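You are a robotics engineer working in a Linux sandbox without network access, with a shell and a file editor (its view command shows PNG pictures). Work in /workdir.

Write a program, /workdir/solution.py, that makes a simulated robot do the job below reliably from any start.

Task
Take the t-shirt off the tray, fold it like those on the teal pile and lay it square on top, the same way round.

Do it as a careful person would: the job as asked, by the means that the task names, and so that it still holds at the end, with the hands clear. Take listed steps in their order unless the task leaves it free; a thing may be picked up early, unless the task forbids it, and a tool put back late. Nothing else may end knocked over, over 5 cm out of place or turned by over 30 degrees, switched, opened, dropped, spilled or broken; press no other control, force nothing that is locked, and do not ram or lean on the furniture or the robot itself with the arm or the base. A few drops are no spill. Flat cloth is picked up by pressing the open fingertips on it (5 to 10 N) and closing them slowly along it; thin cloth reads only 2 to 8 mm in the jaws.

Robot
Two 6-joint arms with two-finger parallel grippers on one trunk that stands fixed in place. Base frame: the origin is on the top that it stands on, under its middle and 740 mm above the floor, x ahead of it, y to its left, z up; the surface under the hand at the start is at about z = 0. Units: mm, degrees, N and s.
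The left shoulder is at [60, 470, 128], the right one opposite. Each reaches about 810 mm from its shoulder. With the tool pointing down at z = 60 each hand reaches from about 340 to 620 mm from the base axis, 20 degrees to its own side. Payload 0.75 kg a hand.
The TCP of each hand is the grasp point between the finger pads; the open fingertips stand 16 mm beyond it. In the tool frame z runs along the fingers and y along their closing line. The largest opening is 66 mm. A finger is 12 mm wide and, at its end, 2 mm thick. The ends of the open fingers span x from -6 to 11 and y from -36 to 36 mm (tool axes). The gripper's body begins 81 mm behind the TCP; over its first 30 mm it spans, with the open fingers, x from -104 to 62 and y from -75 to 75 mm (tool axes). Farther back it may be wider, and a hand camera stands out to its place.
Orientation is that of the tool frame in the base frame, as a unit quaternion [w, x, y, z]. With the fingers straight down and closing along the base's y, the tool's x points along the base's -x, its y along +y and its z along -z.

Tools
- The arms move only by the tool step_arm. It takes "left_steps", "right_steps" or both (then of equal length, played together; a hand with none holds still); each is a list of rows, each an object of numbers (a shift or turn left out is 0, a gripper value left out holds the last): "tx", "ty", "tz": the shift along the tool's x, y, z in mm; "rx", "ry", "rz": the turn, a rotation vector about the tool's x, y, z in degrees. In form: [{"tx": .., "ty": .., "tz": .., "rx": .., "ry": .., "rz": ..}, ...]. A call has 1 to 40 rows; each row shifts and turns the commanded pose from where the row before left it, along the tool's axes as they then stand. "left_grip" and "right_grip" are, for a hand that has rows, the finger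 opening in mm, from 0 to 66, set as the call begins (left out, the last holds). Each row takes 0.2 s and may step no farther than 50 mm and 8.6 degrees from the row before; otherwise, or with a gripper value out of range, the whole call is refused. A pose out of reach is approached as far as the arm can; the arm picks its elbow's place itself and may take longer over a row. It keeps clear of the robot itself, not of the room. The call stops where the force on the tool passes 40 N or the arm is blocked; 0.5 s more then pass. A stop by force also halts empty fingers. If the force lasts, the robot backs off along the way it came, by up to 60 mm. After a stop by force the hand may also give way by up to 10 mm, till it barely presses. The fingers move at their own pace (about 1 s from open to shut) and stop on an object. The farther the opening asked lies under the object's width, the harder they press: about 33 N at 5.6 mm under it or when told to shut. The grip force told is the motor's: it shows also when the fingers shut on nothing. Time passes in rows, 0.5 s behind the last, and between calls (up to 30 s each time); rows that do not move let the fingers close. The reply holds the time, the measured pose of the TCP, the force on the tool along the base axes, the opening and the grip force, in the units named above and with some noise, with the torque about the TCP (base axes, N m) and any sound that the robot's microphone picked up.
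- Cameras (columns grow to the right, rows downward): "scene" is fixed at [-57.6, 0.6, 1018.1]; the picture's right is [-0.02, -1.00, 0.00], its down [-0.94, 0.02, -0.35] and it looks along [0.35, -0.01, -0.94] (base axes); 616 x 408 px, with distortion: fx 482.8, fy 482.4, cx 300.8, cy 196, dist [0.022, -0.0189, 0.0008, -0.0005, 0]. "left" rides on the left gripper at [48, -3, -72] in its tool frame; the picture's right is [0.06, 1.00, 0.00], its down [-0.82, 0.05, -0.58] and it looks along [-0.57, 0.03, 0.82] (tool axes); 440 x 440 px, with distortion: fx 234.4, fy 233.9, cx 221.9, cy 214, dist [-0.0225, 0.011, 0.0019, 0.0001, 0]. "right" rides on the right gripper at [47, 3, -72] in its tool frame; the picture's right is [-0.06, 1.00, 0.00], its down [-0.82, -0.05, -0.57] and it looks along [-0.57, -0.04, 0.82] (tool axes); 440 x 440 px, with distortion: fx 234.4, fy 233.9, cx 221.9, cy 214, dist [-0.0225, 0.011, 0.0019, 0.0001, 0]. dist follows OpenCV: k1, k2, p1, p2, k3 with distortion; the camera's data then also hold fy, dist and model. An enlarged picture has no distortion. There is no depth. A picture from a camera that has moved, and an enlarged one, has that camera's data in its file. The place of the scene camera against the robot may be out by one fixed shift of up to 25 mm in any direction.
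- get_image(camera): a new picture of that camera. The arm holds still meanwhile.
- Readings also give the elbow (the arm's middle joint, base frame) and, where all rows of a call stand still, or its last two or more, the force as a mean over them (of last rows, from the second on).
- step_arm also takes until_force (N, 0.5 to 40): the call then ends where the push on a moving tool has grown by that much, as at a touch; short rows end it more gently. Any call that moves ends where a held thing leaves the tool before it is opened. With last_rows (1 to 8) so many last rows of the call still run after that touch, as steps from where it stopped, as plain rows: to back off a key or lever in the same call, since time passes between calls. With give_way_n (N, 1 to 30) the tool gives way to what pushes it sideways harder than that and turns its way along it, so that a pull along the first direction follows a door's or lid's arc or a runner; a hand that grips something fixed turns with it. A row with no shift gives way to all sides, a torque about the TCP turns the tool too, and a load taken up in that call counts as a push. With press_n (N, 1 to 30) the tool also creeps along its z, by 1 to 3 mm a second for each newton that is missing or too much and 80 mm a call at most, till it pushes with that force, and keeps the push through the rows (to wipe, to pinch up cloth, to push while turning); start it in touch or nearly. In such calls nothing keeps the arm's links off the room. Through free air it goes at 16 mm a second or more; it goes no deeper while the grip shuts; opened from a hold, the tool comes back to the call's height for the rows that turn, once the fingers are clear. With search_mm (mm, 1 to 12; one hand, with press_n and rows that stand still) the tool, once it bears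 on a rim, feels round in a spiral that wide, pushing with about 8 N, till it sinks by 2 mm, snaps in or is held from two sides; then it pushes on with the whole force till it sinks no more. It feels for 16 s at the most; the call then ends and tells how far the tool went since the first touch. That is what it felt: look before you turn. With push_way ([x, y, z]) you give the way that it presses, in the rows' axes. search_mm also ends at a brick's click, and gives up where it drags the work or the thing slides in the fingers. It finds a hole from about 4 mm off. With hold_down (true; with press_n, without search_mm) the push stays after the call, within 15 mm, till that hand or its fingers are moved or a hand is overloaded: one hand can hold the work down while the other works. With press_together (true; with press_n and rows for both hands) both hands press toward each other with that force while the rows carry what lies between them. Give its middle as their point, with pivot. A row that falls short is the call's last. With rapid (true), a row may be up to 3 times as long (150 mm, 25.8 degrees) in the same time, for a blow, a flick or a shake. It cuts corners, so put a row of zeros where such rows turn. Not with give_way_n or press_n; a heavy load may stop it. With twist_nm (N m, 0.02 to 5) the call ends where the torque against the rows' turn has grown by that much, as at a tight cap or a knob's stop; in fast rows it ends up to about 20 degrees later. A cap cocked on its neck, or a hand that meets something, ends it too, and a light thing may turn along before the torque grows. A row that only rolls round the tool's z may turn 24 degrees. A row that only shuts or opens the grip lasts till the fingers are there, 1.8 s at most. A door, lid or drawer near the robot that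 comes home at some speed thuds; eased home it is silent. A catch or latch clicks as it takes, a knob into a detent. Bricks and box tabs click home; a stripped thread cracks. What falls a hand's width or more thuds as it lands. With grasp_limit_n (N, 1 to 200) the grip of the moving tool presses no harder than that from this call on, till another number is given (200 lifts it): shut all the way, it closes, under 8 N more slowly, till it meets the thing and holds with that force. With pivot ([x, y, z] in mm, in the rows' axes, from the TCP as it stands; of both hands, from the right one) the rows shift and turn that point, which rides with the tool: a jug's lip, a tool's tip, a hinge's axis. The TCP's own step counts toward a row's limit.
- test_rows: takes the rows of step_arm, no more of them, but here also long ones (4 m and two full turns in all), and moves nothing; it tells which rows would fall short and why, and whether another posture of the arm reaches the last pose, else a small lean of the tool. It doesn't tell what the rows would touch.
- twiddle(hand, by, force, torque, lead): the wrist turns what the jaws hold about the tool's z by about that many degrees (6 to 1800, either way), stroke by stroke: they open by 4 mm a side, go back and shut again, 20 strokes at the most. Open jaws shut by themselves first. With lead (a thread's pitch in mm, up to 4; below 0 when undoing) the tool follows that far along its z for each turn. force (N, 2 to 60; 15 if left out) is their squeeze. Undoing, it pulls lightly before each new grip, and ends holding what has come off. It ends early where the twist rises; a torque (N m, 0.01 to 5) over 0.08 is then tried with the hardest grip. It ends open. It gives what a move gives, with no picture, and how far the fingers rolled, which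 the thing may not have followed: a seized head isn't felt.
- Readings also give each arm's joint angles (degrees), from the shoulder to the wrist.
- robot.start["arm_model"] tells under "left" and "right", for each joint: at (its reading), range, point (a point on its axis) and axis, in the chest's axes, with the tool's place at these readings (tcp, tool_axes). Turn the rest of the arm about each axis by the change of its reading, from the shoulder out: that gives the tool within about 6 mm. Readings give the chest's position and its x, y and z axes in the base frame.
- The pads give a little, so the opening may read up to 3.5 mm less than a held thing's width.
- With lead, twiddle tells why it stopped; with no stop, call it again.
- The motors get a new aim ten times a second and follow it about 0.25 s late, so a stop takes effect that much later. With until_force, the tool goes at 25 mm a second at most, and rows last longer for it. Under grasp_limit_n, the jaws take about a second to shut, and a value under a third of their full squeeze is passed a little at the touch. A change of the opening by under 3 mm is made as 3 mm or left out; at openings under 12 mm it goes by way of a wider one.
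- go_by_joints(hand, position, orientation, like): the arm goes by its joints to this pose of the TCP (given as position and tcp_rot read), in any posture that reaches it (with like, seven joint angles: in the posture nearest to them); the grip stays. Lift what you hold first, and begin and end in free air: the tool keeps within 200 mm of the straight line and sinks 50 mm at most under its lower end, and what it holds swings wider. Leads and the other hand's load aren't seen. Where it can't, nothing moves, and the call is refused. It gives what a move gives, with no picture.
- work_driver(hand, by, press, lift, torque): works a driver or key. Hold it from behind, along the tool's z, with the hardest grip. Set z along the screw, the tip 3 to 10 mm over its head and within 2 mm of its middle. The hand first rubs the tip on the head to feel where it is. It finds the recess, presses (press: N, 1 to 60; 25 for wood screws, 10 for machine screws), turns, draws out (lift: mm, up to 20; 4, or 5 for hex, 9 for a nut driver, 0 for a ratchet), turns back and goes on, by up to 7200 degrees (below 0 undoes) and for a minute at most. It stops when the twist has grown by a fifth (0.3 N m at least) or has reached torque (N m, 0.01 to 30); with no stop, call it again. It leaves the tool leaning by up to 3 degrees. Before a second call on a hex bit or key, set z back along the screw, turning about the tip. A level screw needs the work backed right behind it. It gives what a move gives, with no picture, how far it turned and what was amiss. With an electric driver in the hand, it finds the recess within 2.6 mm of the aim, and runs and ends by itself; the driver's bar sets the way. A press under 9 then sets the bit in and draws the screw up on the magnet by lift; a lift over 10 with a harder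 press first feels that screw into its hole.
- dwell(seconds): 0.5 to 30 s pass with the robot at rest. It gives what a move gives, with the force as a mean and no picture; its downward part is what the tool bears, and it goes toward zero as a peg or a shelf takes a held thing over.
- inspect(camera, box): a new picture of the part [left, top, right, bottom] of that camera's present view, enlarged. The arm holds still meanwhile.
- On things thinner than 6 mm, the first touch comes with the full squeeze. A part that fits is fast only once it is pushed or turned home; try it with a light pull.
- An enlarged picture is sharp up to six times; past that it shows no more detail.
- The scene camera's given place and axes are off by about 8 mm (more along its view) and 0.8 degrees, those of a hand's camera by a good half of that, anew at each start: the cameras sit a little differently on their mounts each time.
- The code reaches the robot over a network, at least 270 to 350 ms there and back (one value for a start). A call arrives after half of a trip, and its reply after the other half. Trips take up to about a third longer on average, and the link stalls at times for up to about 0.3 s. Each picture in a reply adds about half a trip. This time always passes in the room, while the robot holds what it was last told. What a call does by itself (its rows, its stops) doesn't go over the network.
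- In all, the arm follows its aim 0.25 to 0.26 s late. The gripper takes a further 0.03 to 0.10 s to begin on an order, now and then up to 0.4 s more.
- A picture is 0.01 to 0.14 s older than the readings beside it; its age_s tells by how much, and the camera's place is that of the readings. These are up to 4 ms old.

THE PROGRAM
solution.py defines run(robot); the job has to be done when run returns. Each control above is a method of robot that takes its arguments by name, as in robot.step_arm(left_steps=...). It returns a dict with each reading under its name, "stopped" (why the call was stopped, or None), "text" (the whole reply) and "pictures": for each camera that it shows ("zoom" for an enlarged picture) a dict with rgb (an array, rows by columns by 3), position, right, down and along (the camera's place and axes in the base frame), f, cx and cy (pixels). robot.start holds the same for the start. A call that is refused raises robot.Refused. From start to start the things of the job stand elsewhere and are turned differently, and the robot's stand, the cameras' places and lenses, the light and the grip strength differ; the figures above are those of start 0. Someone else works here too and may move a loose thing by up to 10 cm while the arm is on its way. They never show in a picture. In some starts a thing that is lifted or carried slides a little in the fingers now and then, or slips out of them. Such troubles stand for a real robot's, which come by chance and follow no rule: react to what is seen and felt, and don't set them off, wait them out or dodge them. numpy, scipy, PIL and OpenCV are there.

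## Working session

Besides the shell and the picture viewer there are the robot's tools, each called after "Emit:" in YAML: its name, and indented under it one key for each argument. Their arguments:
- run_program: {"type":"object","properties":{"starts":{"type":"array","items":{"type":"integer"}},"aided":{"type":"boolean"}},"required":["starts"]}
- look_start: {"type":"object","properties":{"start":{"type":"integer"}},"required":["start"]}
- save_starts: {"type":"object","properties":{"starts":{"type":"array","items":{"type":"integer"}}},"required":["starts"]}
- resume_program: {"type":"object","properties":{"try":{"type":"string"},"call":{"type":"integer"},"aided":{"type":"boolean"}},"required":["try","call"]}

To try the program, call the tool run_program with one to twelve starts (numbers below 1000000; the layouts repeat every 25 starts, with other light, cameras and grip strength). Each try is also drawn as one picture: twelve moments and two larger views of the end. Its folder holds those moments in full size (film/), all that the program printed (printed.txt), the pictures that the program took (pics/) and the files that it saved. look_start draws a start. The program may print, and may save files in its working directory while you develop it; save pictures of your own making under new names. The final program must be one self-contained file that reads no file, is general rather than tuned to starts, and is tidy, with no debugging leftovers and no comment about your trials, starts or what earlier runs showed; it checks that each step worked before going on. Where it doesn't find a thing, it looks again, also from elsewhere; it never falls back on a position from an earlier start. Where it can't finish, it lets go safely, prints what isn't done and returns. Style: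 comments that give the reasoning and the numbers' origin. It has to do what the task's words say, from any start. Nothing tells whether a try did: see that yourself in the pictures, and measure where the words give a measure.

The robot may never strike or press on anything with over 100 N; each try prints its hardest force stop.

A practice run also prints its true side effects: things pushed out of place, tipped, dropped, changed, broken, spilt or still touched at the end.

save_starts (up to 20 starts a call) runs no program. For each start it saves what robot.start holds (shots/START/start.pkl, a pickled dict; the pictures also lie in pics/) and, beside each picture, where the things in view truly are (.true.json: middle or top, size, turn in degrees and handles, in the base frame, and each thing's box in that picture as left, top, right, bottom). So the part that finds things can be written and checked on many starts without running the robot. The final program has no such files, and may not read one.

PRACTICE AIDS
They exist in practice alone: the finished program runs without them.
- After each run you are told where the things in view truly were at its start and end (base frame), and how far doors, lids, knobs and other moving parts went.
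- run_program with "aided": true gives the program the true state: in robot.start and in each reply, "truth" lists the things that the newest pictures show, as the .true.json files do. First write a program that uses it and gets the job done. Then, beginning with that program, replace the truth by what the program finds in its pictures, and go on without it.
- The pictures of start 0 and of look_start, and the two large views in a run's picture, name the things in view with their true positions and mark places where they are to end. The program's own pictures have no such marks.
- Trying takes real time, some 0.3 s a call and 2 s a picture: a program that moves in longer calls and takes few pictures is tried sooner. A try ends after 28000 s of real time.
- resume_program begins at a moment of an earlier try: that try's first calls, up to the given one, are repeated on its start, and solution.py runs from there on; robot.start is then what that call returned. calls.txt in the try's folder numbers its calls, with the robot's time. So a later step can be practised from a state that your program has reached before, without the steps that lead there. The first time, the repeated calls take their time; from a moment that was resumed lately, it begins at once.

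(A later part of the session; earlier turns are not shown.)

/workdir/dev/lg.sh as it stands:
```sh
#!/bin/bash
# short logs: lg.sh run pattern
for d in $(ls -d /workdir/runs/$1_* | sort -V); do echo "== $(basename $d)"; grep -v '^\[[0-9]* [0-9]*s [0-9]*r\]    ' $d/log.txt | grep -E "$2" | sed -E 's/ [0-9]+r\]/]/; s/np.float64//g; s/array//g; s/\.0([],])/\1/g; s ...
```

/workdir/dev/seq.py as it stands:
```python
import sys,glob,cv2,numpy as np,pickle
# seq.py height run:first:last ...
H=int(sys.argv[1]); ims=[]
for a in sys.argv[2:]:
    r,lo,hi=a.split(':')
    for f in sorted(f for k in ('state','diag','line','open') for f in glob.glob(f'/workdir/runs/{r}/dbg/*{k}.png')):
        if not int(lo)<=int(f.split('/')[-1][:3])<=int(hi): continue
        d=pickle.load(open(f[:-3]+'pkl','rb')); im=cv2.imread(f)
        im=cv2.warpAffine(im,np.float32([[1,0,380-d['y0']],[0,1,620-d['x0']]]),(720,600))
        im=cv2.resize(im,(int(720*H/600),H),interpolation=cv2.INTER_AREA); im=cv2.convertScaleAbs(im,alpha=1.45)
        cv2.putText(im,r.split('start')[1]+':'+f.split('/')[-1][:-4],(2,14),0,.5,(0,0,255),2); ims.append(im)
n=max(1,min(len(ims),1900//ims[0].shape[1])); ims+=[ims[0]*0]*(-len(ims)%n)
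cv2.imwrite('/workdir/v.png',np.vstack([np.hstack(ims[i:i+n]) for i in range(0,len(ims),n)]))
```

View /workdir/v.png

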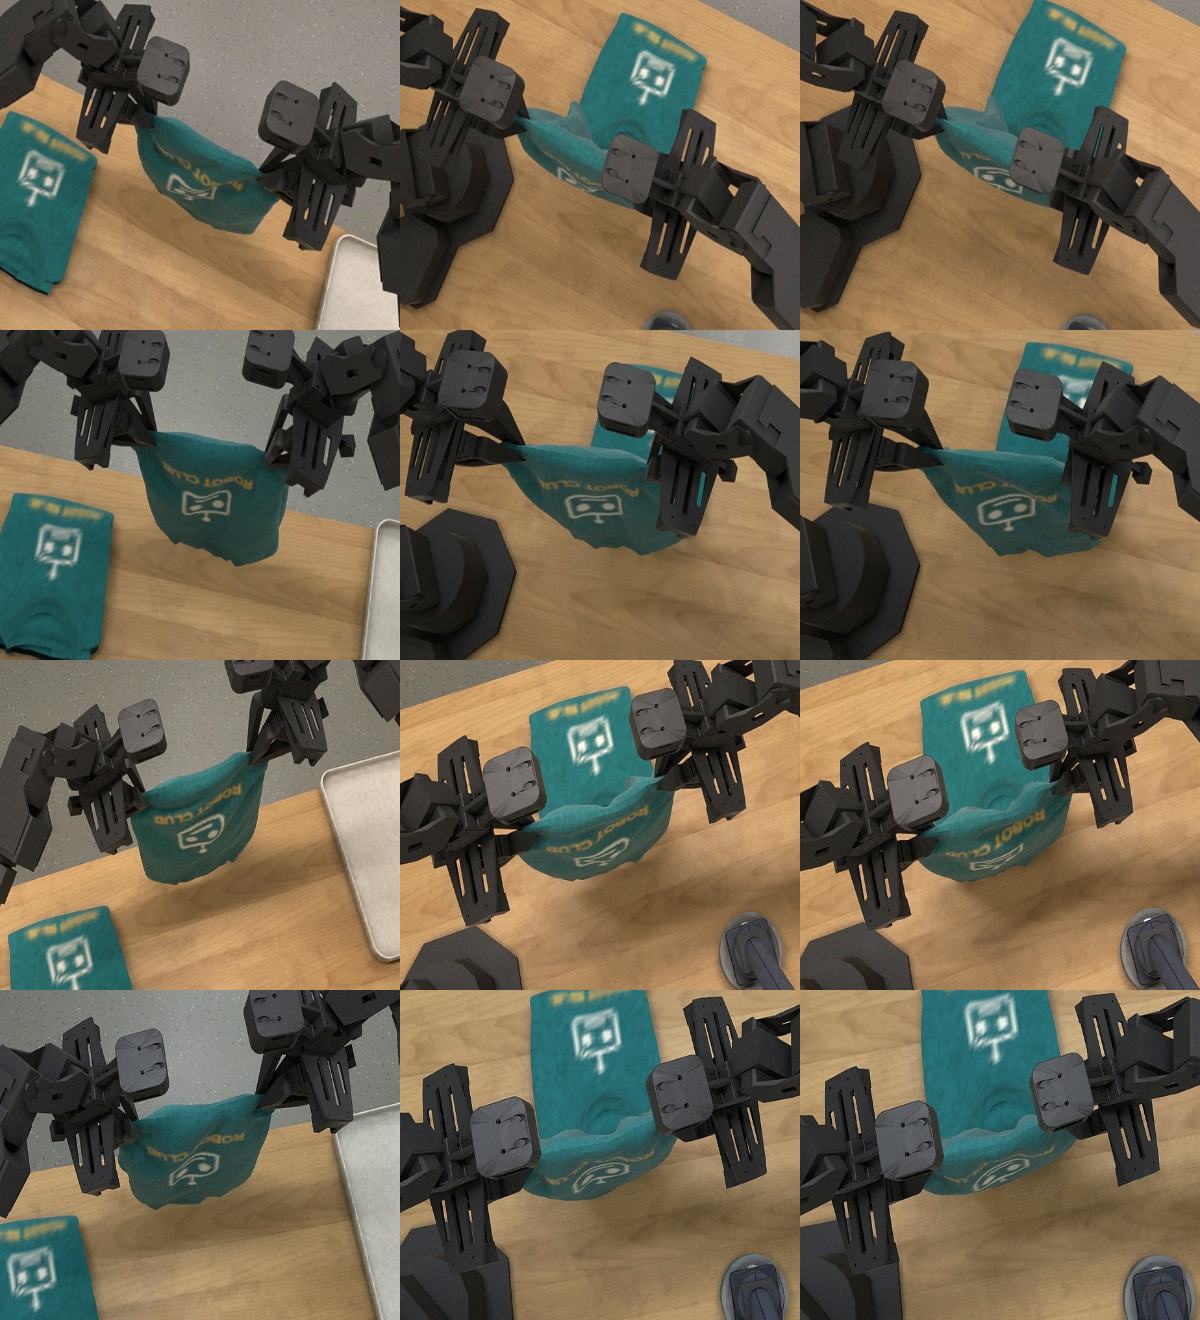

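```bash
cd /workdir; python3 dev/seq.py 200 036_start150:0:300 036_start154:0:300 036_start159:0:300 036_start149:50:85; dev/lg.sh 036 'flatten|diag|grip\?|hem fit|TROUBLE spread|laid' 130 | sed -n '/start150/,/start151/p;/start154/,/start155/p;/start159/,$p'; grep -B6 'TROUBLE spread' runs/036_start154/log.txt runs/036_start159/log.txt runs/036_start150/log.txt -h | cut -c1-200
```

```text
== 036_start150
[51 96s] flatten [] 43884 print 0
[51 96s] hem fit 0.4 90
[61 138s] TROUBLE spread_out nothing in the fingers
[67 150s] flatten ['missed'] 117484 print 3890
[67 150s] hem fit 0.5 -76
[78 195s] grip? 0.4 0.8 False
[78 195s] diag left sleeves
[88 223s] flatten ['missed', 'sleeves'] 129021 print 1586
[88 223s] hem fit 0.9 181
[109 286s] flatten ['missed', 'sleeves', 'hem'] 149741 print 0
[109 286s] laid [ 529.5 -117.4] 172.0 [460.4 461. 441.3] 296 179 7
[109 286s] hem fit 0.5 170
[120 327s] grip? 0.5 0.7 False
[120 327s] diag left sleeves
 shirt = self.flatten()
 File "/workdir/dev/job.py", line 392, in flatten
== 036_start151
== 036_start154
[51 99s] flatten [] 48006 print 364
[51 99s] hem fit 0.4 82
[62 140s] grip? 0.5 0.8 True
[62 140s] diag right diagonal
[68 157s] TROUBLE spread_out stopped in row 5 (right hand): the held thing left the tool; the commanded pose is now the measured o
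[75 173s] flatten ['missed'] 39029 print 0
[75 173s] hem fit 0.3 31
[86 216s] grip? 0.5 0.6 True
[86 216s] diag right hem
[98 249s] flatten ['missed', 'hem'] 138076 print 3995
[98 249s] hem fit 0.5 -107
[109 294s] grip? 0.3 0.8 False
[109 294s] diag right sleeves
[119 322s] flatten ['missed', 'hem', 'sleeves'] 139119 print 1893
[119 322s] hem fit 0.8 177
== 036_start155
== 036_start159
[52 105s] flatten [] 41751 print 1610
[52 105s] hem fit 0.3 77
[63 150s] grip? 0.4 0.6 False
[63 150s] diag right sleeves
[73 176s] flatten ['sleeves'] 122912 print 3700
[73 176s] hem fit 0.3 -101
[84 215s] grip? 0.4 0.5 False
[84 215s] diag right sleeves
[90 236s] TROUBLE spread_out stopped in row 9 (right hand): the held thing left the tool; the commanded pose is now the measured o
[97 251s] flatten ['sleeves', 'missed'] 40372 print 0
[97 251s] hem fit 0.4 -118
[108 289s] grip? 0.3 0.7 False
[108 289s] diag right diagonal
[115 314s] grip? 0.4 0.6 False
[115 314s] diag left sleeves
 shirt = self.flatten()
 File "/workdir/dev/job.py", line 392, in flatten
[63 142s 563r]    r [ 152.1 -237.6   31. ] F[0.  0.4 2.3] g49.9/0
[64 147s 598r]    r [ 432.3 -146.5   16.6] F[2.1 1.8 3.6] g43.8/0
[65 150s 612r]    r [ 433.5 -145.     2.1] F[ 1.   1.2 15.2] g44.5/1
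[66 153s 653r]    r [ 433.  -146.2    2.2] F[-4.4 -4.2  7.4] g1.3/26
[67 155s 670r]    l [151.6 246.   95.7] F[-0.5 -0.8 -6.1] g2.6/5 r [ 430.2 -149.3   78.7] F[-0.7 -0.5 -4.9] g1.3/26
[68 157s 690r]    l [236.7 242.5 196.1] F[-0.4 -0.8  0.7] g2.6/5 r [ 427.7 -174.3  177.8] F[-5.1 -4.2 -2.7] g0.0/20 stopped in row 5 (right hand): the held thing left the tool; the commanded pose is n
[68 157s 690r] TROUBLE spread_out stopped in row 5 (right hand): the held thing left the tool; the commanded pose is now the measured one
--
[85 218s 1054r]    r [ 151.5 -238.8   34.9] F[ 0.4 -0.9 -0.8] g49.7/0
[86 222s 1081r]    r [ 248.3 -142.3   16. ] F[1.6 1.7 3.3] g43.7/0
[87 224s 1101r]    r [ 248.4 -141.6    4.6] F[ 1.4  0.6 13. ] g43.9/0
[88 231s 1180r]    r [ 246.3 -142.5    4.5] F[-1.1 -1.9  8.9] g6.1/6
[89 233s 1194r]    l [149.  245.5  98.3] F[-0.6 -1.6 -6.4] g2.2/33 r [ 244.3 -146.1   88.8] F[-0.5  1.9 -4.2] g5.6/4
[90 236s 1227r]    l [236.1 236.2 416.2] F[ 2.5 -3.4  5.1] g2.2/33 r [ 251.2 -223.2  405.1] F[-0.7 -1.1 -0.2] g0.0/22 stopped in row 9 (right hand): the held thing left the tool; the commanded pose is
[90 236s 1227r] TROUBLE spread_out stopped in row 9 (right hand): the held thing left the tool; the commanded pose is now the measured one
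--
[55 118s 412r]    l [319.8 399.7 198.2] F[ 6.6 -2.6  2.9] g3.1/5
[57 124s 456r]    r [361.   96.5  16.3] F[ 2.7  1.1 16.2] g42.4/0
[58 126s 474r]    r [360.5  96.2  16.2] F[ 8.3 13.   8.5] g43.9/1
[59 131s 507r]    r [367.6  92.6  15.6] F[ -4.7 -12.3   8.8] g2.1/25
[60 132s 519r]    l [318.7 400.5 197.7] F[ 3.  -0.6 -0.5] g3.1/6 r [359.1  92.   64.1] F[-1.7 -2.6 -4.2] g2.1/25
[61 138s 600r]    l [149.6 240.   36.2] F[-0.4 -1.4  3.4] g3.1/5 r [ 145.5 -234.3   33.2] F[-0.2  1.8  3.3] g0.6/25
[61 138s 600r] TROUBLE spread_out nothing in the fingers
```

View /workdir/v.png

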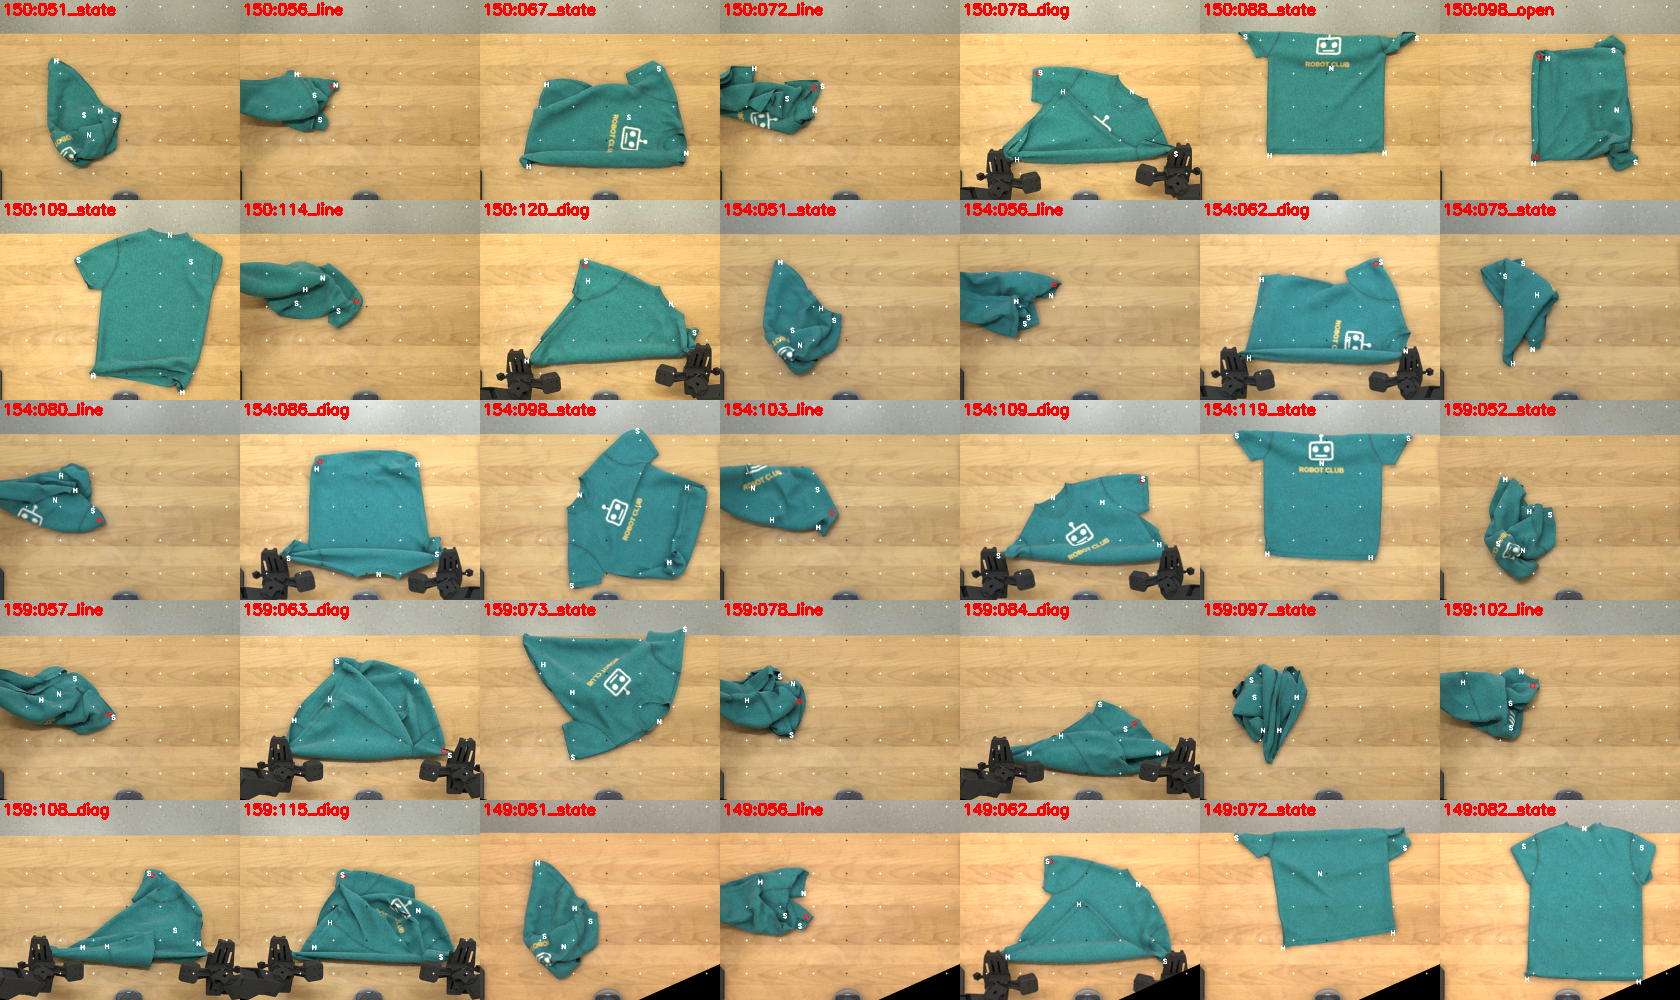

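```bash
cd /workdir; cat runs/03[1-6]_*/log.txt | grep -oE 'g-?[01]\.[0-9]/[0-9]+' | cut -d/ -f1 | sort | uniq -c | tr '\n' ' '; echo; grep -h -B1 'nothing in the fingers' runs/03[1-6]_*/log.txt | grep -oE 'g[0-9.]+/[0-9]+' | tr '\n' ' '; echo; python3 - <<'E'
import glob,re,pickle,numpy as np
for r in sorted(glob.glob('/workdir/runs/03[1-6]_*')):
    L=[l for l in open(r+'/log.txt') if re.search(r'\] (diag|flatten|hem fit|sleeve left|TROUBLE)',l)] if glob.glob(r+'/log.txt') else []
    for i,l in enumerate(L[:-1]):
        if '] flatten' in l and int(l.split()[-1])>500 and int(l.split()[-3])>100000 and 'hem fit' in L[i+1]:
            out=[]
            for m in L[i+2:i+11]:
                t=m.split('] ',1)[1].strip()
                if t.startswith('flatten'): out.append('F%d/%s'%(int(t.split()[-3])/1000,t.split()[-1]))
                elif t.startswith('diag'): out.append(t[5:])
                elif t.startswith('TROUBLE'): out.append('T')
                elif t.startswith('sleeve left'): out.append('FOLD'); break
            print(r[-12:],l.split()[0],L[i+1].split('] ')[1].strip(),' | '.join(out))
E
```

```text
    608 g0.0       1 g0.4       1 g0.6       2 g0.9      12 g1.2       9 g1.3       8 g1.4      11 g1.5       9 g1.6      13 g1.7       7 g1.8      71 g1.9 
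g3.0/33 g0.0/2 g4.6/33 g0.0/26 g0.0/16 g2.7/22 g0.0/13 g4.0/3 g0.4/23 g1.9/28 g0.0/22 g5.3/4 g0.0/1 g0.0/14 g0.0/26 g0.0/26 g0.0/17 g3.1/5 g0.6/25 
031_start112 [148 hem fit 0.43 -179 left hem | F119/4261 | right sleeves | F121/0 | F160/0 | F145/0
031_start112 [171 hem fit 0.4 106 right sleeves | F121/0 | F160/0 | F145/0 | F163/0 | left sleeves
031_start113 [73 hem fit 0.46 -168 left sleeves | F142/0 | F171/0 | F139/0 | F169/0 | T | T
031_start115 [164 hem fit 0.59 -94 right diagonal | T | F52/0 | T | F42/143 | F37/142 | None None
031_start115 [235 hem fit 0.71 -179 left sleeves | T | T
031_start117 [72 hem fit 0.45 -168 left sleeves | F134/0 | F165/0 | T | F49/2011 | left sleeves | F132/0
031_start119 [209 hem fit 0.8 -102 right sleeves | F119/0 | F163/0 | T | T | T
031_start120 [152 hem fit 0.8 178 left sleeves | F125/0 | F164/0 | T
031_start121 [181 hem fit 0.71 97 left sleeves | F61/0 | T | F61/0 | T | F61/0 | F50/0
031_start122 [153 hem fit 0.67 -173 right hem | T | F39/142 | T | F41/0 | F39/0 | right hem
031_start122 [223 hem fit 0.75 -178 right hem | F143/0 | left sleeves | T
031_start123 [138 hem fit 0.44 -90 T | F54/0 | F49/0 | right sleeves | T | F69/318 | None None
031_start123 [211 hem fit 0.71 -179 right sleeves | F46/429 | left sleeves | T
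032_start129 [183 hem fit 0.91 -179 F139/0 | right hem | F150/4076 | right hem | F160/0 | left sleeves
032_start129 [226 hem fit 0.54 108 right hem | F160/0 | left sleeves | F140/0 | T
032_start135 [73 hem fit 0.92 -176 F161/0 | F144/0 | F164/0 | T
035_start136 [119 hem fit 0.44 89 right hem | F136/0 | left sleeves | F71/0 | right diagonal | T | F54/0
035_start138 [75 hem fit 0.66 95 F138/0 | left sleeves | F135/0 | F169/0 | F144/0 | T
035_start142 [122 hem fit 0.79 -5 F167/0 | FOLD
035_start145 [72 hem fit 0.6 115 F112/0 | left sleeves | F136/0 | F161/0 | FOLD
036_start150 [67 hem fit 0.56 -76 left sleeves | F129/1586 | F149/0 | left sleeves
036_start150 [88 hem fit 0.97 181 F149/0 | left sleeves
036_start154 [98 hem fit 0.58 -107 right sleeves | F139/1893
036_start154 [119 hem fit 0.86 177 
036_start159 [73 hem fit 0.39 -101 right sleeves | T | F40/0 | right diagonal | left sleeves
```

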